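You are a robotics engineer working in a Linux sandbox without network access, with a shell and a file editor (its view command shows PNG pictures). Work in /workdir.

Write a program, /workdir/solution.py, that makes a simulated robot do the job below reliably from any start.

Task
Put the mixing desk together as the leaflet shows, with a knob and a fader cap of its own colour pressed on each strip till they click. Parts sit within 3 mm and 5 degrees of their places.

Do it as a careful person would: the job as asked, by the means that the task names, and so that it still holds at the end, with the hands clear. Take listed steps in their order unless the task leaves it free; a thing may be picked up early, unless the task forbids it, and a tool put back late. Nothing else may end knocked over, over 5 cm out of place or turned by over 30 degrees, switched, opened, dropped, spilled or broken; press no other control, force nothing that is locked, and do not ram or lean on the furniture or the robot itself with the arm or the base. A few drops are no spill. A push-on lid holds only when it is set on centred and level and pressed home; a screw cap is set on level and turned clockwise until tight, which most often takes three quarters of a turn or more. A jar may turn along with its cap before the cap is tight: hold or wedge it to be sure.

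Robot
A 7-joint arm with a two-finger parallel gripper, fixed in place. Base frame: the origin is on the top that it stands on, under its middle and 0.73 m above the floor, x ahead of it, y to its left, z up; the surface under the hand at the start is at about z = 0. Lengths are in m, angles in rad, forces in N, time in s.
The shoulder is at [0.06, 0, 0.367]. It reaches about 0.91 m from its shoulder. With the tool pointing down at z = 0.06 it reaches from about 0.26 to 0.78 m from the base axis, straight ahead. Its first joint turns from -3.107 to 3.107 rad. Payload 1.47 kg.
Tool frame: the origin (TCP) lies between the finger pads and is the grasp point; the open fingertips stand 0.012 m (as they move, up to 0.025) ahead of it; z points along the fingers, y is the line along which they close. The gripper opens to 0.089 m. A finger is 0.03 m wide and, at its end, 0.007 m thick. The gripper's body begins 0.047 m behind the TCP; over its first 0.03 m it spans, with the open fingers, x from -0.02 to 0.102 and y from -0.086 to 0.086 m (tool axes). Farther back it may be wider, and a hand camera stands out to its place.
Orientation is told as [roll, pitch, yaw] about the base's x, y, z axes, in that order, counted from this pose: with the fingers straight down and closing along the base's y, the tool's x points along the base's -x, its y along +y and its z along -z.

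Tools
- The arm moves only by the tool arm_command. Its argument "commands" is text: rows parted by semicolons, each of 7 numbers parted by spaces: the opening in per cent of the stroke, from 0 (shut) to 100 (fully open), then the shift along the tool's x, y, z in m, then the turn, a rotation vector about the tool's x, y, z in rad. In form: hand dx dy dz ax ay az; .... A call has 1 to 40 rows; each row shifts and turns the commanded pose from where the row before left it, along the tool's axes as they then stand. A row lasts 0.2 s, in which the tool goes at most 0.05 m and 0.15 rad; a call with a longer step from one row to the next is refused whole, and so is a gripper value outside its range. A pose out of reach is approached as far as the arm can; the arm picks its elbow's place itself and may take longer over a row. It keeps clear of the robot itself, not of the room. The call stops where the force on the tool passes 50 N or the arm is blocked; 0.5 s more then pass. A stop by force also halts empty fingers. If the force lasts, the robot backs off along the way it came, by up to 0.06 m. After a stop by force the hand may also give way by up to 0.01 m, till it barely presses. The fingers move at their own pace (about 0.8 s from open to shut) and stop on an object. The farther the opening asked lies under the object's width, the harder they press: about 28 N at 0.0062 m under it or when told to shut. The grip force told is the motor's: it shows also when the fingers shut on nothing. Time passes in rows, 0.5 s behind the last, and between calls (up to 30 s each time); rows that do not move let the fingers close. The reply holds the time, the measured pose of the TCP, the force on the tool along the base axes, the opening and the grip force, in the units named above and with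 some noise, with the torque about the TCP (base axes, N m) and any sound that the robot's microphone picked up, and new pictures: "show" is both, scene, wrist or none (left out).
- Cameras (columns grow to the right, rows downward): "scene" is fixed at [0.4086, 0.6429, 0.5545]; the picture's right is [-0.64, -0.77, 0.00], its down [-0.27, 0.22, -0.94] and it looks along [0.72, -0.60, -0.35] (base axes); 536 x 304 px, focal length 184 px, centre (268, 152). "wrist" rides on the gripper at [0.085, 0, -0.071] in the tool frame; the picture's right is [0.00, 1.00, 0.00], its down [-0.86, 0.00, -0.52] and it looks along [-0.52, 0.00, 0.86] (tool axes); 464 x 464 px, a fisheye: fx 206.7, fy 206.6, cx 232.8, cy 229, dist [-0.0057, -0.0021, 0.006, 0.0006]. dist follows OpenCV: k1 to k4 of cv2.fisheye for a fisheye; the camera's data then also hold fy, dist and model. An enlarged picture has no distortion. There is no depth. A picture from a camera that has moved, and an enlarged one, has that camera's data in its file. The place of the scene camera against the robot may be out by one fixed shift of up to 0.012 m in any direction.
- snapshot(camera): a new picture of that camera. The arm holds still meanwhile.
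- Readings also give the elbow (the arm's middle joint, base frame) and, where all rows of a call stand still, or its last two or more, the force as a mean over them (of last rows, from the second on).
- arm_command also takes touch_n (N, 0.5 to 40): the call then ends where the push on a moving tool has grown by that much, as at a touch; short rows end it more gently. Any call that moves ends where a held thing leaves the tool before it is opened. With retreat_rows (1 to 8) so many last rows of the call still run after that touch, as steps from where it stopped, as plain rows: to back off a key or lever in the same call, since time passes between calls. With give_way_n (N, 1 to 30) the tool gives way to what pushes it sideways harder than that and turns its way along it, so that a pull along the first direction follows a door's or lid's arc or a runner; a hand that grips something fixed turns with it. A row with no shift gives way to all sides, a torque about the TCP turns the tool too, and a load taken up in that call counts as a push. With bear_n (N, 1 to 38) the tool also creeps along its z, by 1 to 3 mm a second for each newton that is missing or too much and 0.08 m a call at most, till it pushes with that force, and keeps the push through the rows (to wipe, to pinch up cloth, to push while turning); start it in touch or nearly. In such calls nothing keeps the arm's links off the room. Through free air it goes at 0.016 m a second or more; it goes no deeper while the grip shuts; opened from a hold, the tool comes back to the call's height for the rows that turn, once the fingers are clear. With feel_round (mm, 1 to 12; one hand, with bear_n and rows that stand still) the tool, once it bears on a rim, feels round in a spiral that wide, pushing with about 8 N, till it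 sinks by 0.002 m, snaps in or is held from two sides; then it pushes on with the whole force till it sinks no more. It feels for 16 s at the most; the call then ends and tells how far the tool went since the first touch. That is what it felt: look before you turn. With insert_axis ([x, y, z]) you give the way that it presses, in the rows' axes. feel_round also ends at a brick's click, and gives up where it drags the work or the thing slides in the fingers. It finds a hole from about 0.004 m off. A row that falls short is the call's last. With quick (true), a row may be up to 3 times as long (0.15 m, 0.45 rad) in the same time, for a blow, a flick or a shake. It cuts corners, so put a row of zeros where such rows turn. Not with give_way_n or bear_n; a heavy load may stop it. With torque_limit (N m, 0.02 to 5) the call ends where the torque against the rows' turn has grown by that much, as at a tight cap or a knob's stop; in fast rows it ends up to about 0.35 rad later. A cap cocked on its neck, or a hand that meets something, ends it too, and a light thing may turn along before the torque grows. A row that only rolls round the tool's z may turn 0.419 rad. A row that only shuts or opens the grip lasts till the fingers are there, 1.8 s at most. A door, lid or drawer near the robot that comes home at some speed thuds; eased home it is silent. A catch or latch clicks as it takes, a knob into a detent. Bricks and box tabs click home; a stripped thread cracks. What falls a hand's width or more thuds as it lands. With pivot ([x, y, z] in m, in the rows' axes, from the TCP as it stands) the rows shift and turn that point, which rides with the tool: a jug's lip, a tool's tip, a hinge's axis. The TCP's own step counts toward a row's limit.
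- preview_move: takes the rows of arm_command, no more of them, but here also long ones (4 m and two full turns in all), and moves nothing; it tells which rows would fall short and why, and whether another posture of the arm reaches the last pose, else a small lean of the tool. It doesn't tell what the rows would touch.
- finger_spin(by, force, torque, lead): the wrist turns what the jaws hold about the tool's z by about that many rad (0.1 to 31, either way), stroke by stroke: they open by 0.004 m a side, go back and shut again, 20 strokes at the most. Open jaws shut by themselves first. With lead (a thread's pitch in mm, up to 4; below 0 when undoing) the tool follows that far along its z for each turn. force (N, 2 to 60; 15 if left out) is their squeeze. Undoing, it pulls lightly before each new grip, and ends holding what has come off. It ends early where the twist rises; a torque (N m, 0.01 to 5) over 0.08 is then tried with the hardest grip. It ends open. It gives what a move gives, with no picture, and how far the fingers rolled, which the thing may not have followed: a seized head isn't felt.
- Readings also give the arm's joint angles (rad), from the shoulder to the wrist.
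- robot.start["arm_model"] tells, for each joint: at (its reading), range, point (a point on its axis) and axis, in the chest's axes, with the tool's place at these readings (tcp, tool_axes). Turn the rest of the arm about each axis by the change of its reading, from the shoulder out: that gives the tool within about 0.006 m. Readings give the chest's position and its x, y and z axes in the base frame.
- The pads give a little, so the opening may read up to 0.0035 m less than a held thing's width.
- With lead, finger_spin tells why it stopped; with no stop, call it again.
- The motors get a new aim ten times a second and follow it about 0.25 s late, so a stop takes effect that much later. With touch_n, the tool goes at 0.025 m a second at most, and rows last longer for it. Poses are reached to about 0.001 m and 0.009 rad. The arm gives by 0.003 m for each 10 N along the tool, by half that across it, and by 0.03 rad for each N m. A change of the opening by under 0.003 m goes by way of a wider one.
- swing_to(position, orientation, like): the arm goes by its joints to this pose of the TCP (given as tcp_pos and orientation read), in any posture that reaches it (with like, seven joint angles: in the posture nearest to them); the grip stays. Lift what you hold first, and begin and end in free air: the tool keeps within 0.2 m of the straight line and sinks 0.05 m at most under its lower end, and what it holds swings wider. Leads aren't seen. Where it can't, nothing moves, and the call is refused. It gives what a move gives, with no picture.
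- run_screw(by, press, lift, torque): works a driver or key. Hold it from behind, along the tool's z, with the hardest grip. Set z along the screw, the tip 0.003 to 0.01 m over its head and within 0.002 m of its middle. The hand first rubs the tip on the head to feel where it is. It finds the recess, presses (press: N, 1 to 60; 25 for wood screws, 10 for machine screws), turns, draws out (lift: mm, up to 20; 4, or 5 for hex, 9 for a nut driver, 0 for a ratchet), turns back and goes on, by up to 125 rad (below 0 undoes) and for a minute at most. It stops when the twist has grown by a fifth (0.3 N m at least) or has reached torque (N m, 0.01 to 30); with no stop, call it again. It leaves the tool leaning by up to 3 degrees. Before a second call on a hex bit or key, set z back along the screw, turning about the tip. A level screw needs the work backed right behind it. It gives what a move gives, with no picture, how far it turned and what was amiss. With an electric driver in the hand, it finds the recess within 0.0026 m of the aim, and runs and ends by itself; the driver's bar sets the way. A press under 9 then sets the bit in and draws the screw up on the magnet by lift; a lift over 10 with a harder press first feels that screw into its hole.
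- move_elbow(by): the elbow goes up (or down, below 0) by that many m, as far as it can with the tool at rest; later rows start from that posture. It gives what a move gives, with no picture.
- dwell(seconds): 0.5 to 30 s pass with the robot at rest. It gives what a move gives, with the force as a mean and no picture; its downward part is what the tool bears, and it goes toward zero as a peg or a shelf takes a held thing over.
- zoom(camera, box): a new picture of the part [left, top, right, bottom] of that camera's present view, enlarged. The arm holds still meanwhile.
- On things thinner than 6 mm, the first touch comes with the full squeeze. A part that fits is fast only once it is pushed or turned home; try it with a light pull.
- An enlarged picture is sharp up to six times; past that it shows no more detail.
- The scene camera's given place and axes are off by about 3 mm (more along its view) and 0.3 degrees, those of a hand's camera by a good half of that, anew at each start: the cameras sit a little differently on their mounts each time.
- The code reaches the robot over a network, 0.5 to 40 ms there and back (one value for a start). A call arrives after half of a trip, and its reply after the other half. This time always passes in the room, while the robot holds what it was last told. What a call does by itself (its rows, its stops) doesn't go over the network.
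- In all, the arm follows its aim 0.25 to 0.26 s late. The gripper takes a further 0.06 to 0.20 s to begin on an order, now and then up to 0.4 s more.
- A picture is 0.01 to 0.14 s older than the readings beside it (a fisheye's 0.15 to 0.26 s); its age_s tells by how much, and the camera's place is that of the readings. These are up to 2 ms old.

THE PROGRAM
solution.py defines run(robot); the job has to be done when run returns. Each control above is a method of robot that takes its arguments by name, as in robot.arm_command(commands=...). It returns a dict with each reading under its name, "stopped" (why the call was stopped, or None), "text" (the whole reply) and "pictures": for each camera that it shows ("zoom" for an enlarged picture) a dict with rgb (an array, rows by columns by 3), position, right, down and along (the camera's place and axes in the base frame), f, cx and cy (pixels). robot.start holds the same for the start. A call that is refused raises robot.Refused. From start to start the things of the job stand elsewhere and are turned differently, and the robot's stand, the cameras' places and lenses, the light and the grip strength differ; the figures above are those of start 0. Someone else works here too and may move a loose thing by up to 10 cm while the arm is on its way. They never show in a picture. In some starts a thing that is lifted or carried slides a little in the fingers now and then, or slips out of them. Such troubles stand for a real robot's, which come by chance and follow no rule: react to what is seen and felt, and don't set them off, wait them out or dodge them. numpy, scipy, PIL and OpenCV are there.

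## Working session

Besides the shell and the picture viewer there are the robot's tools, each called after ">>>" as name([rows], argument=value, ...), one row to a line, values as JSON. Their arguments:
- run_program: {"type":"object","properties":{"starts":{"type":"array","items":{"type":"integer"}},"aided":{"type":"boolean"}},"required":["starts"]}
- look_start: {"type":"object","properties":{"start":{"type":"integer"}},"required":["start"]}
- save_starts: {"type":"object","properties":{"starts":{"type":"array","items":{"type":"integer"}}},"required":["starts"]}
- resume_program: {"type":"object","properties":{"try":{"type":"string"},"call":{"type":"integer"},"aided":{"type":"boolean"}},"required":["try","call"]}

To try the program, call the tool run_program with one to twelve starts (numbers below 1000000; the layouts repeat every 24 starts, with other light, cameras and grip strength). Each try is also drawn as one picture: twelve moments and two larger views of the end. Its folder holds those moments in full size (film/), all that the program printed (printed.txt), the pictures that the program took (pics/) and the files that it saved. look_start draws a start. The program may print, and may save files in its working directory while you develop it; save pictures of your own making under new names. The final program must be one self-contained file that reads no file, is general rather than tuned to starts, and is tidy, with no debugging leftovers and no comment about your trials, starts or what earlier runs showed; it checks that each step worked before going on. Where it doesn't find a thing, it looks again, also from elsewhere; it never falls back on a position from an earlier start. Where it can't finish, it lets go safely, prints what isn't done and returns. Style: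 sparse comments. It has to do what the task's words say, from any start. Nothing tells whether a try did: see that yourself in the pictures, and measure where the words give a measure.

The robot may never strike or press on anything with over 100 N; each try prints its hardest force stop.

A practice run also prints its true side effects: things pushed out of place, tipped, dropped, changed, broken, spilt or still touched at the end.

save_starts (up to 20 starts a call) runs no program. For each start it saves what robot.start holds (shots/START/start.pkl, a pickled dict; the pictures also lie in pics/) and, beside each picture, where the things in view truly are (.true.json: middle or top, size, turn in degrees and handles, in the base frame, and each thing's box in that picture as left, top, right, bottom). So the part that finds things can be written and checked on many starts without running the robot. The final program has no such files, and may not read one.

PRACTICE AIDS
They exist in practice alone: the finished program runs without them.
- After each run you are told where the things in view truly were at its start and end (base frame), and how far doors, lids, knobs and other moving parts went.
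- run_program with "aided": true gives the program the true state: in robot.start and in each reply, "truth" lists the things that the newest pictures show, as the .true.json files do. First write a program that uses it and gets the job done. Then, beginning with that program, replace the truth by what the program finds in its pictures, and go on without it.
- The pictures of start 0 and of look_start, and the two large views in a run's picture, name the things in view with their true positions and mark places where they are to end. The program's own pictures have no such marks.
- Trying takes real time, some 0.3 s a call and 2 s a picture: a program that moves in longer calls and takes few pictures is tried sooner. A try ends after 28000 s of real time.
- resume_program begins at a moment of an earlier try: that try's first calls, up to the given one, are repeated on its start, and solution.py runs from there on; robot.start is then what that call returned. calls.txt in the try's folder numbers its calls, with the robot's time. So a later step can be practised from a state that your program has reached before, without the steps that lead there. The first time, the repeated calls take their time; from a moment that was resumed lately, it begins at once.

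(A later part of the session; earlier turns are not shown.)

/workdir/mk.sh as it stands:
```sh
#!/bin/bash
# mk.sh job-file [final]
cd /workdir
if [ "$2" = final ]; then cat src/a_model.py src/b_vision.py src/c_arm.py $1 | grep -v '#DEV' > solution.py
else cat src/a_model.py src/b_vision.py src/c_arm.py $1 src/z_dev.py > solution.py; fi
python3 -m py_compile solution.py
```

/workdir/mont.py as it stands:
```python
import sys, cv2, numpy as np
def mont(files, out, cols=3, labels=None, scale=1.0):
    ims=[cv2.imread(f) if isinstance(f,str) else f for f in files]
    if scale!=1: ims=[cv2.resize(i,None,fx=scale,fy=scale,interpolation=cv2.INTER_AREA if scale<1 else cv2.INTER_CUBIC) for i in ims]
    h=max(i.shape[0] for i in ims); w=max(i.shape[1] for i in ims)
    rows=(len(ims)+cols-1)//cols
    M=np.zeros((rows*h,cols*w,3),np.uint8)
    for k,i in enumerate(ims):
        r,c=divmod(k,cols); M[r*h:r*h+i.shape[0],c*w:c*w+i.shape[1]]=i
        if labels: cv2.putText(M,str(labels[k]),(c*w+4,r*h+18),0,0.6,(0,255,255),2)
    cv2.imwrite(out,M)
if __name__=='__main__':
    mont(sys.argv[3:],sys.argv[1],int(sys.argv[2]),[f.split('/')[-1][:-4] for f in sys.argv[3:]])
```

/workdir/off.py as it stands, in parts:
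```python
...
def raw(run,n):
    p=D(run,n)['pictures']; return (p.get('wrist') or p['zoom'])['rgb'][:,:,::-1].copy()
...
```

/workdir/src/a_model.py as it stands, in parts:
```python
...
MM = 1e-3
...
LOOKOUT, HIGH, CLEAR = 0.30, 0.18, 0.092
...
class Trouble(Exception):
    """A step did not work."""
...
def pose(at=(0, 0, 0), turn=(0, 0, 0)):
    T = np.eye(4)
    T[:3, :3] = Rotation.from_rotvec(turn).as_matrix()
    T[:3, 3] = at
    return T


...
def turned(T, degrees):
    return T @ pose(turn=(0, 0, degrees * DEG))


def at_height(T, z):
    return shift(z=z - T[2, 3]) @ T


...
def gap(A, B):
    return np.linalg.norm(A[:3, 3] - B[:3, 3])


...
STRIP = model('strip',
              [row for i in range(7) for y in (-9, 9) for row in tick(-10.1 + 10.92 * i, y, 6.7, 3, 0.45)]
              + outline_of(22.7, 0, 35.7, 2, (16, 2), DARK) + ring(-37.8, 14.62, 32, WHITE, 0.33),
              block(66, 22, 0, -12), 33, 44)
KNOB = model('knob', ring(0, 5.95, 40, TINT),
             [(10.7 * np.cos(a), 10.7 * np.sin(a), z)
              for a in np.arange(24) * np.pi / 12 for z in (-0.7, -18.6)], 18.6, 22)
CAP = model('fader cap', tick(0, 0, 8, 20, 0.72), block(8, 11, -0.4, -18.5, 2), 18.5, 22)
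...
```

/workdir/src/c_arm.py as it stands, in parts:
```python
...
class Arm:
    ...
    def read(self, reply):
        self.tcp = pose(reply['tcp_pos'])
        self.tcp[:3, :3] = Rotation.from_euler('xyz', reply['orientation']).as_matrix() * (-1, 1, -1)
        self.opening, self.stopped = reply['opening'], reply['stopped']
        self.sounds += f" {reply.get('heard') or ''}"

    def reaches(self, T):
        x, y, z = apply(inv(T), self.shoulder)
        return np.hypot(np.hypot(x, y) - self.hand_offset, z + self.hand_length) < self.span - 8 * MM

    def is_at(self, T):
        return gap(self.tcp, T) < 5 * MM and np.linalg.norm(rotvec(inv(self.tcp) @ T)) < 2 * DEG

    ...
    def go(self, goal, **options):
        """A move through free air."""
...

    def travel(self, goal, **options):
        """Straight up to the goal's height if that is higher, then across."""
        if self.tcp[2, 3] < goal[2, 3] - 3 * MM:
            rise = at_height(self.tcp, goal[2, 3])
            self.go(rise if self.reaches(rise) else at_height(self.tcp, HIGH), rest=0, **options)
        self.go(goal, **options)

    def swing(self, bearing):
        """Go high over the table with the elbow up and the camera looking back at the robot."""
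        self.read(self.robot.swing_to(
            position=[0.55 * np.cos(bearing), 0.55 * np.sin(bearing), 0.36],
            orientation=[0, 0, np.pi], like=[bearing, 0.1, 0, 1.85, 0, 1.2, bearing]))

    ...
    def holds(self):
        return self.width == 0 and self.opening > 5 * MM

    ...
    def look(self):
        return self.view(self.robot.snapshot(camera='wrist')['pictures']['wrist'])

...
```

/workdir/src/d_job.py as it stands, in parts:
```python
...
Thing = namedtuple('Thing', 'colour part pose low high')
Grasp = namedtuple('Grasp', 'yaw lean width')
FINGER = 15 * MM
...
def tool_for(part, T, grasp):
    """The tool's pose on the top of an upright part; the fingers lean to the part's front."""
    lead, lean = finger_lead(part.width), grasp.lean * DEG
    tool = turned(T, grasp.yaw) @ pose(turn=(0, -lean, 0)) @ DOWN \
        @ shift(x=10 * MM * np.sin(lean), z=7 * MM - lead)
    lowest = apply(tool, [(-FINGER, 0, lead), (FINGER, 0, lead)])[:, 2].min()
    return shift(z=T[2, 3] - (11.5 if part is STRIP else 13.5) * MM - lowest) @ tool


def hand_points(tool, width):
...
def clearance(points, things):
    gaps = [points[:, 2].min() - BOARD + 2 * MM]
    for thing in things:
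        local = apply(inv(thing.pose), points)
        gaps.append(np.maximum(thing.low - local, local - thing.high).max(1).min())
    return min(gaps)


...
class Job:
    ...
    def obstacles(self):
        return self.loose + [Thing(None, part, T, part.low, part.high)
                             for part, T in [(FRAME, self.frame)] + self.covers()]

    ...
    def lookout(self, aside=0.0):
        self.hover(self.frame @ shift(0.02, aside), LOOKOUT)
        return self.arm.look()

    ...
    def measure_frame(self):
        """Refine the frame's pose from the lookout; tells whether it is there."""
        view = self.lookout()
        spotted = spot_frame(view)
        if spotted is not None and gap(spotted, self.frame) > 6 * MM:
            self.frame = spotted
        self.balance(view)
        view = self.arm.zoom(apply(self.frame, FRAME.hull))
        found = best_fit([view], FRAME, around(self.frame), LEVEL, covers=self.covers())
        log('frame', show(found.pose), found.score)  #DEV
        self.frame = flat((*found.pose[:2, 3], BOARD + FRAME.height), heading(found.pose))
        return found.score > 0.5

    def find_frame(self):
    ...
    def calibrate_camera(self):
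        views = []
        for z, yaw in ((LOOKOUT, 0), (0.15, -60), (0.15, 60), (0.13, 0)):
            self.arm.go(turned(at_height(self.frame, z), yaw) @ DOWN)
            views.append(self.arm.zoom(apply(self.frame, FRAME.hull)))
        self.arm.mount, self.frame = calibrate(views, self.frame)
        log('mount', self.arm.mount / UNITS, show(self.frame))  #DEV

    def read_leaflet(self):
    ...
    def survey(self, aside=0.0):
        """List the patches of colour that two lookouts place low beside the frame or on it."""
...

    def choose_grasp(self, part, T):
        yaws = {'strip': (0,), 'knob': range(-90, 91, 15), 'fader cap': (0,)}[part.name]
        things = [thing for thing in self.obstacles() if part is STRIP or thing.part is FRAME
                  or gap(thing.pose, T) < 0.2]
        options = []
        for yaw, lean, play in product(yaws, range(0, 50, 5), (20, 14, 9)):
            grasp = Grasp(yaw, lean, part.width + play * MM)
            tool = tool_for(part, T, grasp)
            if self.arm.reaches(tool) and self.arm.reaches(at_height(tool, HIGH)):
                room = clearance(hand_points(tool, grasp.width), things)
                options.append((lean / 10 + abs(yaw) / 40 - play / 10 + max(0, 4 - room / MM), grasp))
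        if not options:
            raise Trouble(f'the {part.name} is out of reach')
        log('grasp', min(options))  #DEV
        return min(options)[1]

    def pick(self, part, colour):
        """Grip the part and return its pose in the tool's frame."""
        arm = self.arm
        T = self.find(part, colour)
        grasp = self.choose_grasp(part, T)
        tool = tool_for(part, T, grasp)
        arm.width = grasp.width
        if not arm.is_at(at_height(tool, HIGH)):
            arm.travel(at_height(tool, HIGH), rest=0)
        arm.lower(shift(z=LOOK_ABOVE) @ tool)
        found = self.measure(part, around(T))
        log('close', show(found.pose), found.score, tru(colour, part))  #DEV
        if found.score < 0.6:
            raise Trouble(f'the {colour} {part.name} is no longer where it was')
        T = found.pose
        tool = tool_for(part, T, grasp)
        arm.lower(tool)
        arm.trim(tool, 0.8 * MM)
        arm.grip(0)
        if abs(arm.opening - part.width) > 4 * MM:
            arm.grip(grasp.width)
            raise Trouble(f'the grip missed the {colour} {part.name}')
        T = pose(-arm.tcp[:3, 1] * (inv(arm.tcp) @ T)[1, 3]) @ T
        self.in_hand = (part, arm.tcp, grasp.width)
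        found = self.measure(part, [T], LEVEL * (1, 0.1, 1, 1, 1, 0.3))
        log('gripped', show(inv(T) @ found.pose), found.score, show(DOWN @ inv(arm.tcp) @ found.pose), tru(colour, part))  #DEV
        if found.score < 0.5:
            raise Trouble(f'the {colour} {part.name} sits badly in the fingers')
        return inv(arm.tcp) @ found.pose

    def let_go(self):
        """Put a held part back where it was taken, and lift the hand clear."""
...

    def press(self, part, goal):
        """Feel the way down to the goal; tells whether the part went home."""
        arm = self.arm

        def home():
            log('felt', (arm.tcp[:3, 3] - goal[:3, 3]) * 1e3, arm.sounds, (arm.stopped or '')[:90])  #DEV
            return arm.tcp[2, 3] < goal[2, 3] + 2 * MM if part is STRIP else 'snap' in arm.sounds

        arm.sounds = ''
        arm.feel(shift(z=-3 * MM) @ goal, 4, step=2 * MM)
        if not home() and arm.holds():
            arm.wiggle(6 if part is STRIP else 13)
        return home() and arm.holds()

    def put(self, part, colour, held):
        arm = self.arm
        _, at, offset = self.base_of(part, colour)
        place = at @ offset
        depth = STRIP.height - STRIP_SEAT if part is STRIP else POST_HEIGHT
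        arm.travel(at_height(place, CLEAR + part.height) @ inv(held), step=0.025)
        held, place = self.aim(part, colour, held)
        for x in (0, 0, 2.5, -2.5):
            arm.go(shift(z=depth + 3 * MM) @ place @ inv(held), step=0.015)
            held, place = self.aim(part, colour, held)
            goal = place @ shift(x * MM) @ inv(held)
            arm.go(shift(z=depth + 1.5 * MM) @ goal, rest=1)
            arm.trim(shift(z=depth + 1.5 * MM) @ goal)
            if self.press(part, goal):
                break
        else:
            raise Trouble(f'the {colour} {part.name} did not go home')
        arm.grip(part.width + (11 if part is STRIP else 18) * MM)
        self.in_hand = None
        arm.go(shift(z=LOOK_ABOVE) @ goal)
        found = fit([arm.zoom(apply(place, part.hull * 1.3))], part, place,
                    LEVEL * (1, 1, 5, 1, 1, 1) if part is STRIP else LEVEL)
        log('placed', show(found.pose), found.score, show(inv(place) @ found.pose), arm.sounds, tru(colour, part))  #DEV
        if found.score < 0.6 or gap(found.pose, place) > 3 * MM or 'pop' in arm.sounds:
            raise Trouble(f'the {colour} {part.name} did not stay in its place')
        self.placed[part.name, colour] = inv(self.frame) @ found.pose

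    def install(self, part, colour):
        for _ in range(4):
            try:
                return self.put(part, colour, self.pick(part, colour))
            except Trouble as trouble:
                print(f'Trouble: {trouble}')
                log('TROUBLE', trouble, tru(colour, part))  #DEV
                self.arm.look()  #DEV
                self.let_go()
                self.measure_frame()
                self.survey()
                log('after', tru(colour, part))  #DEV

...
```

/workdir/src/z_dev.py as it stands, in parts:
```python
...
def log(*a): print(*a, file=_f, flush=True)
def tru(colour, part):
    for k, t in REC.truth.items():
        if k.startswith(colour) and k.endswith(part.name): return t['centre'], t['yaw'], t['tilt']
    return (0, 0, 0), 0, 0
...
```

```bash
cd /workdir; python3 - <<'EOF'
p='/workdir/src/c_arm.py'; s=open(p).read()
a=s.index("    def travel(self"); b=s.index("    def swing(self")
s=s[:a]+'''    def travel(self, goal, step=0.04):
        """Straight up to the goal's height if that is higher, then across."""
        if self.tcp[2, 3] < goal[2, 3] - 3 * MM:
            rise = at_height(self.tcp, goal[2, 3])
            self.go(rise if self.reaches(rise) else at_height(self.tcp, HIGH), step=step, rest=0)
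        if not self.is_at(goal):
            self.go(goal, step=step)

'''+s[b:]
open(p,'w').write(s)
p='/workdir/src/d_job.py'; s=open(p).read()
s=s.replace('''        if not arm.is_at(at_height(tool, HIGH)):
            arm.travel(at_height(tool, HIGH), rest=0)
''','''        arm.travel(at_height(tool, HIGH))
''')
s=s.replace("'yaw lean width'","'yaw lean along width'")
s=s.replace("turned(T, grasp.yaw) @ pose(turn=(0, -lean, 0))","turned(T, grasp.yaw) @ pose((grasp.along * MM, 0, 0), (0, -lean, 0))")
a=s.index("    def choose_grasp(self"); b=s.index("    def pick(self")
s=s[:a]+'''    def choose_grasp(self, part, T):
        """The plainest grasp within reach that leaves the fingers room, and that room."""
        yaws = range(-90, 91, 15) if part is KNOB else (0,)
        offsets = (0, -15, 15, -30, 30, -40, 40) if part is STRIP else (0,)
        things = self.obstacles()
        options = []
        for yaw, lean, along, play in product(yaws, range(0, 50, 5), offsets, (20, 14, 9)):
            grasp = Grasp(yaw, lean, along, part.width + play * MM)
            tool = tool_for(part, T, grasp)
            if self.arm.reaches(tool) and self.arm.reaches(at_height(tool, HIGH)):
                room = clearance(hand_points(tool, grasp.width), things)
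                cost = lean / 10 + abs(yaw) / 40 + abs(along) / 12 - play / 10 + max(0, 4 - room / MM)
                options.append((cost, grasp, room))
        if not options:
            raise Trouble(f'the {part.name} is out of reach')
        log('grasp', min(options))  #DEV
        return min(options)[1:]

'''+s[b:]
s=s.replace("    def pick(self, part, colour):","    def pick(self, part, colour, least_room):")
s=s.replace('''        grasp = self.choose_grasp(part, T)
''','''        grasp, room = self.choose_grasp(part, T)
        if room < least_room:
            raise Trouble(f'the {colour} {part.name} is hemmed in')
''')
s=s.replace("def press(self, part, goal):","def press(self, part, goal, insist):")
s=s.replace("        if not home() and arm.holds():","        if insist and not home() and arm.holds():")
s=s.replace("for x in (0, 0, 2.5, -2.5):","for attempt, x in enumerate((0, 0, 0.8, -0.8, 0) if part is STRIP else (-0.4, 0, 2.5, -2.5)):")
s=s.replace("self.press(part, goal)","self.press(part, goal, insist=part is not STRIP or attempt > 3)")
s=s.replace("gap(found.pose, place) > 3 * MM or 'pop' in arm.sounds:","gap(found.pose, place) > 6 * MM or found.pose[2, 3] > place[2, 3] + 2.5 * MM \\\n                or 'pop' in arm.sounds:")
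a=s.index("    def install(self"); b=s.index("        self.lookout()\n        missing")
s=s[:a]+'''    def install(self, part, colour, least_room):
        try:
            self.put(part, colour, self.pick(part, colour, least_room))
        except Trouble as trouble:
            print(f'Trouble: {trouble}')
            log('TROUBLE', trouble, tru(colour, part))  #DEV
            self.arm.look()  #DEV
            self.let_go()
            self.measure_frame()
            self.survey()
            log('after', tru(colour, part))  #DEV

    def run(self):
        self.find_frame()
        self.calibrate_camera()
        self.read_leaflet()
        for part, least_room, colour, _ in product((STRIP, KNOB, CAP), (0, -1), self.order, range(3)):
            if (part.name, colour) not in self.placed and (part is STRIP or ('strip', colour) in self.placed):
                log('=====', colour, part.name)  #DEV
                self.install(part, colour, least_room)
'''+s[b:]
open(p,'w').write(s)
EOF
./mk.sh src/d_job.py
```

```text
(no output)
```

>>> run_program(starts=[14,23,34,35,36,37,38,40,42,44])

```text
start 14: the program ran to its end; ended at 412 s after 335 calls; force stops 0; side effects: none; picture: runs/018_start14/film.png
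truly, at the start (base frame, m): blue channel strip middle [0.505, -0.46, 0.032], turned 90.0 degrees; green channel strip middle [0.505, -0.375, 0.032], turned 90.0 degrees; yellow channel strip middle [0.505, 0.045, 0.032], turned 90.0 degrees; red channel strip middle [0.505, 0.13, 0.032], turned 90.0 degrees; yellow gain knob middle [0.662, -0.375, 0.02], turned 90.0 degrees; red gain knob middle [0.662, -0.435, 0.02], turned 90.0 degrees; blue gain knob middle [0.662, -0.255, 0.02], turned 90.0 degrees; green gain knob middle [0.662, -0.315, 0.02], turned 90.0 degrees; yellow fader cap middle [0.662, 0.105, 0.02], turned 90.0 degrees; red fader cap middle [0.662, 0.045, 0.02], turned 90.0 degrees; blue fader cap middle [0.662, -0.015, 0.02], turned 90.0 degrees; green fader cap middle [0.662, -0.075, 0.02], turned 90.0 degrees; mixing desk leaflet middle [0.238, -0.246, 0.133], turned 84.0 degrees; small mixing desk frame middle [0.53, -0.165, 0.028], turned 90.0 degrees; mixer kit board middle [0.55, -0.165, 0.006], turned 90.0 degrees
truly, at the end (base frame, m): blue channel strip middle [0.531, -0.133, 0.044], turned 90.0 degrees; green channel strip middle [0.53, -0.066, 0.044], turned 90.0 degrees; yellow channel strip middle [0.531, -0.263, 0.044], turned 90.0 degrees; red channel strip middle [0.53, -0.197, 0.044], turned 90.0 degrees; yellow gain knob middle [0.493, -0.264, 0.065], turned 90.0 degrees; red gain knob middle [0.492, -0.197, 0.065], turned 90.0 degrees; blue gain knob middle [0.493, -0.133, 0.065], turned 90.0 degrees; green gain knob middle [0.492, -0.066, 0.065], turned 106.0 degrees; yellow fader cap middle [0.565, -0.263, 0.065], turned 90.0 degrees; red fader cap middle [0.564, -0.197, 0.065], turned 90.0 degrees; blue fader cap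 middle [0.565, -0.133, 0.065], turned 90.0 degrees; green fader cap middle [0.564, -0.066, 0.065], turned 92.0 degrees; small mixing desk frame middle [0.53, -0.165, 0.028], turned 90.0 degrees; mixer kit board middle [0.55, -0.165, 0.006], turned 90.0 degrees; mixing desk leaflet middle [0.238, -0.246, 0.133], turned 84.0 degrees
truly, parts that move: cable reeler crank turns from 0 (shut) to 360 (open) degrees: 0 at the start, 0 to 0 on the way, 0 at the end; cable reeler supply drum turns from 0 (shut) to 360 (open) degrees: 0 at the start, 0 to 0 on the way, 0 at the end
Trouble: the green knob is no longer where it was
The mixing desk is complete.

start 23: the program ran to its end; ended at 387 s after 306 calls; force stops 0; side effects: none; picture: runs/018_start23/film.png
truly, at the start (base frame, m): blue channel strip middle [0.505, -0.46, 0.032], turned 90.0 degrees; green channel strip middle [0.505, -0.375, 0.032], turned 90.0 degrees; yellow channel strip middle [0.505, 0.045, 0.032], turned 90.0 degrees; red channel strip middle [0.505, 0.13, 0.032], turned 90.0 degrees; yellow gain knob middle [0.662, -0.375, 0.02], turned 90.0 degrees; red gain knob middle [0.662, -0.435, 0.02], turned 90.0 degrees; blue gain knob middle [0.662, -0.255, 0.02], turned 90.0 degrees; green gain knob middle [0.662, -0.315, 0.02], turned 90.0 degrees; yellow fader cap middle [0.662, 0.105, 0.02], turned 90.0 degrees; red fader cap middle [0.662, 0.045, 0.02], turned 90.0 degrees; blue fader cap middle [0.662, -0.015, 0.02], turned 90.0 degrees; green fader cap middle [0.662, -0.075, 0.02], turned 90.0 degrees; mixing desk leaflet middle [0.24, -0.279, 0.133], turned 87.0 degrees; small mixing desk frame middle [0.53, -0.165, 0.028], turned 90.0 degrees; mixer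 kit board middle [0.55, -0.165, 0.006], turned 90.0 degrees; repair board middle [0.503, -0.147, -0.159], turned 90.0 degrees
truly, at the end (base frame, m): blue channel strip middle [0.53, -0.132, 0.044], turned 90.0 degrees; green channel strip middle [0.53, -0.066, 0.044], turned 90.0 degrees; yellow channel strip middle [0.53, -0.265, 0.044], turned 90.0 degrees; red channel strip middle [0.531, -0.197, 0.044], turned 90.0 degrees; yellow gain knob middle [0.492, -0.265, 0.065], turned 90.0 degrees; red gain knob middle [0.493, -0.197, 0.065], turned 90.0 degrees; blue gain knob middle [0.492, -0.132, 0.065], turned 90.0 degrees; green gain knob middle [0.492, -0.066, 0.065], turned 90.0 degrees; yellow fader cap middle [0.564, -0.265, 0.065], turned 90.0 degrees; red fader cap middle [0.565, -0.197, 0.065], turned 91.0 degrees; blue fader cap middle [0.564, -0.132, 0.065], turned 89.0 degrees; green fader cap middle [0.564, -0.066, 0.065], turned 90.0 degrees; small mixing desk frame middle [0.53, -0.165, 0.028], turned 90.0 degrees; mixer kit board middle [0.55, -0.165, 0.006], turned 90.0 degrees; mixing desk leaflet middle [0.24, -0.279, 0.133], turned 87.0 degrees
truly, parts that move: cable reeler crank turns from 0 (shut) to 360 (open) degrees: 0 at the start, 0 to 0 on the way, 0 at the end
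The mixing desk is complete.

start 34: the program ran to its end; ended at 403 s after 318 calls; force stops 0; side effects: none; picture: runs/018_start34/film.png
truly, at the start (base frame, m): blue channel strip middle [0.555, -0.51, 0.032], turned 90.0 degrees; green channel strip middle [0.555, -0.425, 0.032], turned 90.0 degrees; yellow channel strip middle [0.555, -0.005, 0.032], turned 90.0 degrees; red channel strip middle [0.555, 0.08, 0.032], turned 90.0 degrees; yellow gain knob middle [0.712, -0.425, 0.02], turned 90.0 degrees; red gain knob middle [0.712, -0.485, 0.02], turned 90.0 degrees; blue gain knob middle [0.712, -0.305, 0.02], turned 90.0 degrees; yellow fader cap middle [0.712, 0.055, 0.02], turned 90.0 degrees; red fader cap middle [0.712, -0.005, 0.02], turned 90.0 degrees; blue fader cap middle [0.712, -0.065, 0.02], turned 90.0 degrees; green fader cap middle [0.712, -0.125, 0.02], turned 90.0 degrees; mixing desk leaflet middle [0.275, -0.287, 0.133], turned 96.0 degrees; small mixing desk frame middle [0.58, -0.215, 0.028], turned 90.0 degrees; mixer kit board middle [0.6, -0.215, 0.006], turned 90.0 degrees
truly, at the end (base frame, m): blue channel strip middle [0.581, -0.181, 0.044], turned 90.0 degrees; green channel strip middle [0.581, -0.116, 0.044], turned 90.0 degrees; yellow channel strip middle [0.58, -0.314, 0.044], turned 90.0 degrees; red channel strip middle [0.581, -0.248, 0.044], turned 90.0 degrees; yellow gain knob middle [0.542, -0.314, 0.065], turned 92.0 degrees; red gain knob middle [0.543, -0.249, 0.065], turned 90.0 degrees; blue gain knob middle [0.543, -0.181, 0.065], turned 90.0 degrees; green gain knob middle [0.543, -0.116, 0.065], turned 90.0 degrees; yellow fader cap middle [0.614, -0.314, 0.065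], turned 90.0 degrees; red fader cap middle [0.615, -0.248, 0.065], turned 90.0 degrees; blue fader cap middle [0.615, -0.181, 0.065], turned 90.0 degrees; green fader cap middle [0.615, -0.116, 0.065], turned 91.0 degrees; small mixing desk frame middle [0.58, -0.215, 0.028], turned 90.0 degrees; mixer kit board middle [0.6, -0.215, 0.006], turned 90.0 degrees; mixing desk leaflet middle [0.275, -0.287, 0.133], turned 96.0 degrees
truly, parts that move: cable reeler crank turns from 0 (shut) to 360 (open) degrees: 0 at the start, 0 to 0 on the way, 0 at the end; cable reeler supply drum turns from 0 (shut) to 360 (open) degrees: 0 at the start, 0 to 0 on the way, 0 at the end
Trouble: a move fell short (stopped in row 4: the held thing left the tool; the commanded pose is now the measured one)
The mixing desk is complete.

start 35: the program ran to its end; ended at 363 s after 274 calls; force stops 0; side effects: none; picture: runs/018_start35/film.png
truly, at the start (base frame, m): blue channel strip middle [0.555, -0.51, 0.032], turned 90.0 degrees; green channel strip middle [0.555, -0.425, 0.032], turned 90.0 degrees; yellow channel strip middle [0.555, -0.005, 0.032], turned 90.0 degrees; red channel strip middle [0.555, 0.08, 0.032], turned 90.0 degrees; yellow gain knob middle [0.712, -0.425, 0.02], turned 90.0 degrees; red gain knob middle [0.712, -0.485, 0.02], turned 90.0 degrees; blue gain knob middle [0.712, -0.305, 0.02], turned 90.0 degrees; green gain knob middle [0.712, -0.365, 0.02], turned 90.0 degrees; yellow fader cap middle [0.712, 0.055, 0.02], turned 90.0 degrees; red fader cap middle [0.712, -0.005, 0.02], turned 90.0 degrees; blue fader cap middle [0.712, -0.065, 0.02], turned 90.0 degrees; green fader cap middle [0.712, -0.125,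 0.02], turned 90.0 degrees; mixing desk leaflet middle [0.284, -0.276, 0.133], turned 100.0 degrees; small mixing desk frame middle [0.58, -0.215, 0.028], turned 90.0 degrees; mixer kit board middle [0.6, -0.215, 0.006], turned 90.0 degrees
truly, at the end (base frame, m): blue channel strip middle [0.581, -0.181, 0.044], turned 90.0 degrees; green channel strip middle [0.581, -0.116, 0.044], turned 90.0 degrees; yellow channel strip middle [0.58, -0.313, 0.044], turned 90.0 degrees; red channel strip middle [0.581, -0.248, 0.044], turned 90.0 degrees; yellow gain knob middle [0.542, -0.313, 0.065], turned 90.0 degrees; red gain knob middle [0.543, -0.248, 0.065], turned 90.0 degrees; blue gain knob middle [0.543, -0.181, 0.065], turned 90.0 degrees; green gain knob middle [0.543, -0.116, 0.065], turned 90.0 degrees; yellow fader cap middle [0.614, -0.313, 0.065], turned 90.0 degrees; red fader cap middle [0.615, -0.248, 0.065], turned 90.0 degrees; blue fader cap middle [0.615, -0.181, 0.065], turned 90.0 degrees; green fader cap middle [0.615, -0.116, 0.065], turned 89.0 degrees; small mixing desk frame middle [0.58, -0.215, 0.028], turned 90.0 degrees; mixer kit board middle [0.6, -0.215, 0.006], turned 90.0 degrees; mixing desk leaflet middle [0.284, -0.276, 0.133], turned 100.0 degrees
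truly, parts that move: cable reeler crank turns from 0 (shut) to 360 (open) degrees: 0 at the start, 0 to 0 on the way, 0 at the end; cable reeler supply drum turns from 0 (shut) to 360 (open) degrees: 0 at the start, 0 to 0 on the way, 0 at the end
The mixing desk is complete.

start 36: the program ran to its end; ended at 387 s after 304 calls; force stops 0; side effects: none; picture: runs/018_start36/film.png
truly, at the start (base frame, m): blue channel strip middle [0.555, -0.51, 0.032], turned 90.0 degrees; green channel strip middle [0.555, -0.425, 0.032], turned 90.0 degrees; yellow channel strip middle [0.555, -0.005, 0.032], turned 90.0 degrees; red channel strip middle [0.555, 0.08, 0.032], turned 90.0 degrees; yellow gain knob middle [0.712, -0.425, 0.02], turned 90.0 degrees; red gain knob middle [0.712, -0.485, 0.02], turned 90.0 degrees; blue gain knob middle [0.712, -0.305, 0.02], turned 90.0 degrees; green gain knob middle [0.712, -0.365, 0.02], turned 90.0 degrees; yellow fader cap middle [0.712, 0.055, 0.02], turned 90.0 degrees; red fader cap middle [0.712, -0.005, 0.02], turned 90.0 degrees; blue fader cap middle [0.712, -0.065, 0.02], turned 90.0 degrees; green fader cap middle [0.712, -0.125, 0.02], turned 90.0 degrees; mixing desk leaflet middle [0.309, -0.175, 0.133], turned 82.0 degrees
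truly, at the end (base frame, m): blue channel strip middle [0.58, -0.182, 0.044], turned 90.0 degrees; green channel strip middle [0.581, -0.116, 0.044], turned 90.0 degrees; yellow channel strip middle [0.58, -0.313, 0.044], turned 90.0 degrees; red channel strip middle [0.58, -0.248, 0.044], turned 90.0 degrees; yellow gain knob middle [0.542, -0.314, 0.065], turned 90.0 degrees; red gain knob middle [0.542, -0.248, 0.065], turned 90.0 degrees; blue gain knob middle [0.542, -0.182, 0.065], turned 90.0 degrees; green gain knob middle [0.543, -0.116, 0.065], turned 90.0 degrees; yellow fader cap middle [0.614, -0.313, 0.065], turned 91.0 degrees; red fader cap middle [0.614, -0.248, 0.065], turned 90.0 degrees; blue fader cap middle [0.614, -0.182, 0.065], turned 91.0 degrees; green fader cap middle [0.615, -0.116, 0.065], turned 90.0 degrees; small mixing desk frame middle [0.58, -0.215, 0.028], turned 90.0 degrees; mixer kit board middle [0.6, -0.215, 0.006], turned 90.0 degrees; mixing desk leaflet middle [0.309, -0.175, 0.133], turned 82.0 degrees
The mixing desk is complete.

start 37: the program ran to its end; ended at 380 s after 307 calls; force stops 0; side effects: none; picture: runs/018_start37/film.png
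truly, at the start (base frame, m): blue channel strip middle [0.505, -0.46, 0.032], turned 90.0 degrees; green channel strip middle [0.505, -0.375, 0.032], turned 90.0 degrees; yellow channel strip middle [0.505, 0.045, 0.032], turned 90.0 degrees; red channel strip middle [0.505, 0.13, 0.032], turned 90.0 degrees; yellow gain knob middle [0.662, -0.375, 0.02], turned 90.0 degrees; red gain knob middle [0.662, -0.435, 0.02], turned 90.0 degrees; blue gain knob middle [0.662, -0.255, 0.02], turned 90.0 degrees; green gain knob middle [0.662, -0.315, 0.02], turned 90.0 degrees; yellow fader cap middle [0.662, 0.105, 0.02], turned 90.0 degrees; red fader cap middle [0.662, 0.045, 0.02], turned 90.0 degrees; blue fader cap middle [0.662, -0.015, 0.02], turned 90.0 degrees; green fader cap middle [0.662, -0.075, 0.02], turned 90.0 degrees; small mixing desk frame middle [0.53, -0.165, 0.028], turned 90.0 degrees; mixer kit board middle [0.55, -0.165, 0.006], turned 90.0 degrees; mixing desk leaflet middle [0.233, -0.252, 0.133], turned 89.0 degrees
truly, at the end (base frame, m): blue channel strip middle [0.53, -0.133, 0.044], turned 90.0 degrees; green channel strip middle [0.53, -0.065, 0.044], turned 90.0 degrees; yellow channel strip middle [0.559, 0.027, 0.032], turned 90.0 degrees; red channel strip middle [0.53, -0.197, 0.044], turned 90.0 degrees; yellow gain knob middle [0.662, -0.375, 0.02], turned 90.0 degrees; red gain knob middle [0.492, -0.197, 0.065], turned 90.0 degrees; blue gain knob middle [0.492, -0.132, 0.065], turned 107.0 degrees; green gain knob middle [0.492, -0.065, 0.065], turned 90.0 degrees; yellow fader cap middle [0.662, 0.105, 0.02], turned 90.0 degrees; red fader cap middle [0.564, -0.197, 0.065], turned 90.0 degrees; blue fader cap middle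 [0.564, -0.133, 0.065], turned 90.0 degrees; green fader cap middle [0.564, -0.065, 0.065], turned 90.0 degrees; small mixing desk frame middle [0.53, -0.165, 0.028], turned 90.0 degrees; mixer kit board middle [0.55, -0.165, 0.006], turned 90.0 degrees; mixing desk leaflet middle [0.233, -0.252, 0.133], turned 89.0 degrees
truly, parts that move: cable reeler crank turns from 0 (shut) to 360 (open) degrees: 0 at the start, 0 to 0 on the way, 0 at the end; cable reeler supply drum turns from 0 (shut) to 360 (open) degrees: 0 at the start, 0 to 0 on the way, 0 at the end
Trouble: the yellow strip is no longer where it was
Trouble: the hand met something on its way down
Trouble: the hand met something on its way down
Trouble: the hand met something on its way down
Trouble: the hand met something on its way down
Trouble: the hand met something on its way down
Not fitted: yellow strip, yellow knob, yellow fader cap

start 38: the program ran to its end; ended at 409 s after 328 calls; force stops 0; side effects: none; picture: runs/018_start38/film.png
truly, at the start (base frame, m): blue channel strip middle [0.505, -0.46, 0.032], turned 90.0 degrees; green channel strip middle [0.505, -0.375, 0.032], turned 90.0 degrees; yellow channel strip middle [0.505, 0.045, 0.032], turned 90.0 degrees; red channel strip middle [0.505, 0.13, 0.032], turned 90.0 degrees; yellow gain knob middle [0.662, -0.375, 0.02], turned 90.0 degrees; red gain knob middle [0.662, -0.435, 0.02], turned 90.0 degrees; blue gain knob middle [0.662, -0.255, 0.02], turned 90.0 degrees; green gain knob middle [0.662, -0.315, 0.02], turned 90.0 degrees; yellow fader cap middle [0.662, 0.105, 0.02], turned 90.0 degrees; red fader cap middle [0.662, 0.045, 0.02], turned 90.0 degrees; blue fader cap middle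 [0.662, -0.015, 0.02], turned 90.0 degrees; green fader cap middle [0.662, -0.075, 0.02], turned 90.0 degrees; small mixing desk frame middle [0.53, -0.165, 0.028], turned 90.0 degrees; mixer kit board middle [0.55, -0.165, 0.006], turned 90.0 degrees; mixing desk leaflet middle [0.238, -0.246, 0.133], turned 84.0 degrees
truly, at the end (base frame, m): blue channel strip middle [0.531, -0.132, 0.044], turned 90.0 degrees; green channel strip middle [0.53, -0.066, 0.044], turned 90.0 degrees; yellow channel strip middle [0.53, -0.264, 0.044], turned 90.0 degrees; red channel strip middle [0.531, -0.197, 0.044], turned 90.0 degrees; yellow gain knob middle [0.492, -0.264, 0.065], turned 90.0 degrees; red gain knob middle [0.493, -0.197, 0.065], turned 90.0 degrees; blue gain knob middle [0.493, -0.132, 0.065], turned 90.0 degrees; green gain knob middle [0.492, -0.067, 0.065], turned 90.0 degrees; yellow fader cap middle [0.564, -0.264, 0.065], turned 90.0 degrees; red fader cap middle [0.565, -0.197, 0.065], turned 90.0 degrees; blue fader cap middle [0.565, -0.132, 0.065], turned 90.0 degrees; green fader cap middle [0.564, -0.066, 0.065], turned 90.0 degrees; small mixing desk frame middle [0.53, -0.165, 0.028], turned 90.0 degrees; mixer kit board middle [0.55, -0.165, 0.006], turned 90.0 degrees; mixing desk leaflet middle [0.238, -0.246, 0.133], turned 84.0 degrees
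truly, parts that move: cable reeler crank turns from 0 (shut) to 360 (open) degrees: 0 at the start, 0 to 0 on the way, 0 at the end; cable reeler supply drum turns from 0 (shut) to 360 (open) degrees: 0 at the start, 0 to 0 on the way, 0 at the end
Trouble: the hand met something on its way down
The mixing desk is complete.

start 40: the program ran to its end; ended at 464 s after 368 calls; force stops 0; side effects: none; picture: runs/018_start40/film.png
truly, at the start (base frame, m): blue channel strip middle [0.505, -0.46, 0.032], turned 90.0 degrees; green channel strip middle [0.505, -0.375, 0.032], turned 90.0 degrees; yellow channel strip middle [0.505, 0.045, 0.032], turned 90.0 degrees; red channel strip middle [0.505, 0.13, 0.032], turned 90.0 degrees; yellow gain knob middle [0.662, -0.375, 0.02], turned 90.0 degrees; red gain knob middle [0.662, -0.435, 0.02], turned 90.0 degrees; blue gain knob middle [0.662, -0.255, 0.02], turned 90.0 degrees; green gain knob middle [0.662, -0.315, 0.02], turned 90.0 degrees; yellow fader cap middle [0.662, 0.105, 0.02], turned 90.0 degrees; red fader cap middle [0.662, 0.045, 0.02], turned 90.0 degrees; blue fader cap middle [0.662, -0.015, 0.02], turned 90.0 degrees; green fader cap middle [0.662, -0.075, 0.02], turned 90.0 degrees; mixing desk leaflet middle [0.287, -0.34, 0.133], turned 90.0 degrees; small mixing desk frame middle [0.53, -0.165, 0.028], turned 90.0 degrees; mixer kit board middle [0.55, -0.165, 0.006], turned 90.0 degrees; cable reeler crank middle [0.394, -0.78, 0.312], turned to 0.0 degrees (shut 0.0, open 360.0)
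truly, at the end (base frame, m): blue channel strip middle [0.529, -0.133, 0.044], turned 90.0 degrees; green channel strip middle [0.53, -0.066, 0.044], turned 90.0 degrees; yellow channel strip middle [0.531, -0.264, 0.044], turned 90.0 degrees; red channel strip middle [0.53, -0.198, 0.044], turned 90.0 degrees; yellow gain knob middle [0.493, -0.264, 0.065], turned 90.0 degrees; red gain knob middle [0.492, -0.198, 0.065], turned 91.0 degrees; blue gain knob middle [0.491, -0.133, 0.065], turned 90.0 degrees; green gain knob middle [0.492, -0.066, 0.065], turned 95.0 degrees; yellow fader cap middle [0.565, -0.264, 0.065], turned 89.0 degrees; red fader cap middle [0.564, -0.198, 0.065], turned 92.0 degrees; blue fader cap middle [0.563, -0.133, 0.065], turned 90.0 degrees; green fader cap middle [0.564, -0.065, 0.065], turned 89.0 degrees; small mixing desk frame middle [0.53, -0.165, 0.028], turned 90.0 degrees; mixer kit board middle [0.55, -0.165, 0.006], turned 90.0 degrees; mixing desk leaflet middle [0.287, -0.34, 0.133], turned 90.0 degrees
truly, parts that move: cable reeler crank turns from 0 (shut) to 360 (open) degrees: 0 at the start, 0 to 0 on the way, 0 at the end; cable reeler supply drum turns from 0 (shut) to 360 (open) degrees: 0 at the start, 0 to 0 on the way, 0 at the end
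Trouble: the hand met something on its way down
The mixing desk is complete.

start 42: the program ran to its end; ended at 390 s after 302 calls; force stops 0; side effects: none; picture: runs/018_start42/film.png
truly, at the start (base frame, m): blue channel strip middle [0.555, -0.51, 0.032], turned 90.0 degrees; green channel strip middle [0.555, -0.425, 0.032], turned 90.0 degrees; yellow channel strip middle [0.555, -0.005, 0.032], turned 90.0 degrees; red channel strip middle [0.555, 0.08, 0.032], turned 90.0 degrees; yellow gain knob middle [0.712, -0.425, 0.02], turned 90.0 degrees; blue gain knob middle [0.712, -0.305, 0.02], turned 90.0 degrees; green gain knob middle [0.712, -0.365, 0.02], turned 90.0 degrees; yellow fader cap middle [0.712, 0.055, 0.02], turned 90.0 degrees; green fader cap middle [0.712, -0.125, 0.02], turned 90.0 degrees; mixing desk leaflet middle [0.291, -0.231, 0.133], turned 99.0 degrees; small mixing desk frame middle [0.58, -0.215, 0.028], turned 90.0 degrees; mixer kit board middle [0.6, -0.215, 0.006], turned 90.0 degrees
truly, at the end (base frame, m): blue channel strip middle [0.581, -0.181, 0.044], turned 90.0 degrees; green channel strip middle [0.581, -0.116, 0.044], turned 90.0 degrees; yellow channel strip middle [0.581, -0.314, 0.044], turned 90.0 degrees; red channel strip middle [0.581, -0.248, 0.044], turned 90.0 degrees; yellow gain knob middle [0.543, -0.314, 0.065], turned 90.0 degrees; red gain knob middle [0.543, -0.248, 0.065], turned 90.0 degrees; blue gain knob middle [0.543, -0.182, 0.065], turned 90.0 degrees; green gain knob middle [0.543, -0.116, 0.065], turned 90.0 degrees; yellow fader cap middle [0.615, -0.314, 0.065], turned 91.0 degrees; red fader cap middle [0.615, -0.248, 0.065], turned 91.0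 degrees; blue fader cap middle [0.615, -0.181, 0.065], turned 90.0 degrees; green fader cap middle [0.615, -0.116, 0.065], turned 91.0 degrees; small mixing desk frame middle [0.58, -0.215, 0.028], turned 90.0 degrees; mixer kit board middle [0.6, -0.215, 0.006], turned 90.0 degrees; mixing desk leaflet middle [0.291, -0.231, 0.133], turned 99.0 degrees
truly, parts that move: cable reeler crank turns from 0 (shut) to 360 (open) degrees: 0 at the start, 0 to 0 on the way, 0 at the end; cable reeler supply drum turns from 0 (shut) to 360 (open) degrees: 0 at the start, 0 to 0 on the way, 0 at the end
Trouble: the green knob is no longer where it was
The mixing desk is complete.

start 44: the program ran to its end; ended at 440 s after 338 calls; force stops 0; side effects: none; picture: runs/018_start44/film.png
truly, at the start (base frame, m): blue channel strip middle [0.505, -0.46, 0.032], turned 90.0 degrees; green channel strip middle [0.505, -0.375, 0.032], turned 90.0 degrees; yellow channel strip middle [0.505, 0.045, 0.032], turned 90.0 degrees; red channel strip middle [0.505, 0.13, 0.032], turned 90.0 degrees; yellow gain knob middle [0.662, -0.375, 0.02], turned 90.0 degrees; red gain knob middle [0.662, -0.435, 0.02], turned 90.0 degrees; blue gain knob middle [0.662, -0.255, 0.02], turned 90.0 degrees; green gain knob middle [0.662, -0.315, 0.02], turned 90.0 degrees; yellow fader cap middle [0.662, 0.105, 0.02], turned 90.0 degrees; red fader cap middle [0.662, 0.045, 0.02], turned 90.0 degrees; blue fader cap middle [0.662, -0.015, 0.02], turned 90.0 degrees; green fader cap middle [0.662, -0.075, 0.02], turned 90.0 degrees; small mixing desk frame middle [0.53, -0.165, 0.028], turned 90.0 degrees; mixing desk leaflet middle [0.263, -0.271, 0.133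], turned 92.0 degrees; mixer kit board middle [0.55, -0.165, 0.006], turned 90.0 degrees
truly, at the end (base frame, m): blue channel strip middle [0.531, -0.131, 0.044], turned 90.0 degrees; green channel strip middle [0.531, -0.066, 0.044], turned 90.0 degrees; yellow channel strip middle [0.531, -0.264, 0.044], turned 90.0 degrees; red channel strip middle [0.531, -0.198, 0.044], turned 90.0 degrees; yellow gain knob middle [0.493, -0.264, 0.065], turned 90.0 degrees; red gain knob middle [0.493, -0.198, 0.065], turned 90.0 degrees; blue gain knob middle [0.493, -0.131, 0.065], turned 90.0 degrees; green gain knob middle [0.493, -0.066, 0.065], turned 90.0 degrees; yellow fader cap middle [0.565, -0.264, 0.065], turned 90.0 degrees; red fader cap middle [0.565, -0.198, 0.065], turned 90.0 degrees; blue fader cap middle [0.565, -0.131, 0.065], turned 89.0 degrees; green fader cap middle [0.565, -0.065, 0.065], turned 91.0 degrees; small mixing desk frame middle [0.53, -0.165, 0.028], turned 90.0 degrees; mixer kit board middle [0.55, -0.165, 0.006], turned 90.0 degrees; mixing desk leaflet middle [0.263, -0.271, 0.133], turned 92.0 degrees
truly, parts that move: cable reeler crank turns from 0 (shut) to 360 (open) degrees: 0 at the start, 0 to 0 on the way, 0 at the end; cable reeler supply drum turns from 0 (shut) to 360 (open) degrees: 0 at the start, 0 to 0 on the way, 0 at the end
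Trouble: a move fell short (stopped in row 4: the held thing left the tool; the commanded pose is now the measured one)
Trouble: the grip missed the red fader cap
Trouble: a move fell short (stopped in row 3: the held thing left the tool; the commanded pose is now the measured one)
The mixing desk is complete.
```

```bash
cd /workdir; cp solution.py v/sol_018.py; for s in 37 38 40; do echo "== $s"; grep -B5 -m1 "TROUBLE the hand met" runs/018_start$s/log.txt | cut -c1-150 | sed 's/  */ /g'; done; grep -A4 -E "^grasp" runs/018_start37/log.txt | grep -E "^grasp|stopped" | sed -n 2,5p | cut -c1-170 | sed 's/  */ /g'; grep -E "^(=====|TROUBLE)|left the tool" runs/018_start{34,44}/log.txt -h | grep -B1 -E "^   #" | cut -c1-90 | sed 's/  */ /g'
```

```text
== 37
grasp (np.float64(-0.42463618962356453), Grasp(yaw=0, lean=0, along=0, width=0.053), np.float64(0.0035246361896235645))
 #38 arm_command [558.8 27.9 102.3] [ 0. 0.11 179.56] F [-0.7, -0.7, -1.0] T [-0.02, 0.02, 0.01] op 0.0527 {'touch_n': 5.0} 
 #39 zoom {'camera': 'wrist', 'box': [133, 111, 332, 310]}
close [559.42 26.52 44.16 0. 0.05 -0.4 ] 0.9636363636363636 ((0, 0, 0), 0, 0)
 #40 arm_command [559.9 27.8 59.5] [ 0.11 0. 179.51] F [-1.0, -0.3, 0.4] T [0.0, 0.0, 0.0] op 0.0527 {'touch_n': 5.0} stopped in row 11: the 
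TROUBLE the hand met something on its way down ((0, 0, 0), 0, 0)
== 38
 #68 arm_command [ 502.8 -458.4 179.3] [ 0. 0.11 179.91] F [0.3, 0.4, 0.1] T [-0.02, 0.01, -0.02] op 0.0882 
 #69 zoom {'camera': 'wrist', 'box': [153, 106, 315, 269]}
cand strip [ 501.92 -459.3 ] [ 505.02 -459.25 44.18 0. 0.05 0.05] 0.98 ((0, 0, 0), 0, 0)
grasp (-2.0, Grasp(yaw=0, lean=0, along=0, width=0.064), np.float64(0.013216359091337615))
 #70 arm_command [ 504.4 -464.5 102.7] [ 0. 0.11 179.91] F [-1.2, -0.1, 0.0] T [0.01, 0.03, 0.01] op 0.0635 {'touch_n': 5.0} 
TROUBLE the hand met something on its way down ((0, 0, 0), 0, 0)
== 40
 #191 zoom {'camera': 'wrist', 'box': [187, 149, 270, 232]}
cand knob [ 660.66 -256.16] [ 660.86 -256.58 29.66 -0.01 0.04 0.01] 0.92 ((0, 0, 0), 0, 0)
grasp (-2.0, Grasp(yaw=0, lean=0, along=0, width=0.041999999999999996), np.float64(0.008556832433866004))
 #192 arm_command [ 660.8 -256.6 179.8] [ 0.11 0. 179.68] F [-0.2, 0.5, -0.3] T [-0.01, 0.01, -0.01] op 0.0423 
 #193 arm_command [ 660.3 -251.7 83.5] [ 0.11 -0.23 -179.79] F [-0.5, -0.3, -0.3] T [0.03, 0.01, 0.0] op 0.0423 {'touch_n': 5.0} 
TROUBLE the hand met something on its way down ((0, 0, 0), 0, 0)
grasp (np.float64(-0.42463618962356453), Grasp(yaw=0, lean=0, along=0, width=0.053), np.float64(0.0035246361896235645))
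 #40 arm_command [559.9 27.8 59.5] [ 0.11 0. 179.51] F [-1.0, -0.3, 0.4] T [0.0, 0.0, 0.0] op 0.0527 {'touch_n': 5.0} stopped in row 11: the force on the tool ch
grasp (np.float64(-0.16302583801177362), Grasp(yaw=0, lean=0, along=0, width=0.053), np.float64(0.003263025838011774))
 #55 arm_command [559.4 27.5 59.5] [ 0.17 0.23 179.62] F [-0.5, -0.4, 0.4] T [-0.03, 0.0, -0.04] op 0.0527 {'touch_n': 5.0} stopped in row 11: the force on the too
===== green strip
 #103 arm_command [ 552.7 -421.2 136.4] [ -0.23 -0.11 180.02] F [0.1, -0.8, -0.2] T [0
--
===== blue strip
 #71 arm_command [ 504.3 -461.4 136.5] [ -0.17 0.29 -179.51] F [-0.2, 0.3, -0.5] T 
--
===== blue fader cap
 #279 arm_command [648.7 -32.2 122.6] [ 0. -0.11 -180.02] F [0.6, -1.0, -0.1] T [0
```

```bash
cd /workdir; ls runs/011_start7/film | tail -4; python3 - <<'EOF'
from off import *
import json
fs=sorted(glob.glob('runs/011_start7/r*.pkl')); print([f[-7:-4] for f in fs])
a=cv2.imread('shots/7/pics/'+[f for f in os.listdir('shots/7/pics') if f.endswith('scene.png')][0]); b=cv2.imread('shots/8/pics/'+[f for f in os.listdir('shots/8/pics') if f.endswith('scene.png')][0])
w=[raw('011_start7',int(f[-7:-4])) for f in fs[1:3]]
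top=np.hstack([cv2.resize(a,(464,263)),cv2.resize(b,(464,263))])
cv2.imwrite('v/a.png',np.vstack([top,np.hstack([cv2.resize(x,(464,464)) for x in w])]))
for s in (7,8,31,32,55,56,79,80):
    th={}
    for f in glob.glob(f'shots/{s}/pics/*.true.json'):
        for t in json.load(open(f))['things']: th[t['name']]=t
    l=th.get('mixing desk leaflet'); print(s,l and {k:l[k] for k in l if k not in('box','name')},[(k[:12],t['centre'],t['tilt']) for k,t in th.items() if t.get('tilt',0)>3 and 'leaflet' not in k])
EOF
```

```text
08_5s.png
09_10s.png
10_10s.png
11_10s.png
['000', '004', '006', '007', '008', '009', '011', '012']
7 {'centre': [0.567, -0.099, 0.069], 'size': [0.42, 0.193, 0.265], 'yaw': 156.0, 'tilt': 117, 'foot_top_z': [-0.078, 0.215]} []
8 None []
31 {'centre': [0.567, -0.099, 0.069], 'size': [0.42, 0.193, 0.265], 'yaw': 156.0, 'tilt': 117, 'foot_top_z': [-0.078, 0.215]} []
32 None []
55 {'centre': [0.567, -0.099, 0.069], 'size': [0.42, 0.193, 0.265], 'yaw': 156.0, 'tilt': 117, 'foot_top_z': [-0.078, 0.215]} []
56 {'centre': [0.57, -0.11, 0.07], 'size': [0.42, 0.193, 0.265], 'yaw': 137.0, 'tilt': 119, 'foot_top_z': [-0.082, 0.221]} []
79 {'centre': [0.567, -0.099, 0.069], 'size': [0.42, 0.193, 0.265], 'yaw': 156.0, 'tilt': 117, 'foot_top_z': [-0.078, 0.215]} []
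80 {'centre': [0.57, -0.11, 0.07], 'size': [0.42, 0.193, 0.265], 'yaw': 137.0, 'tilt': 119, 'foot_top_z': [-0.082, 0.221]} []
```

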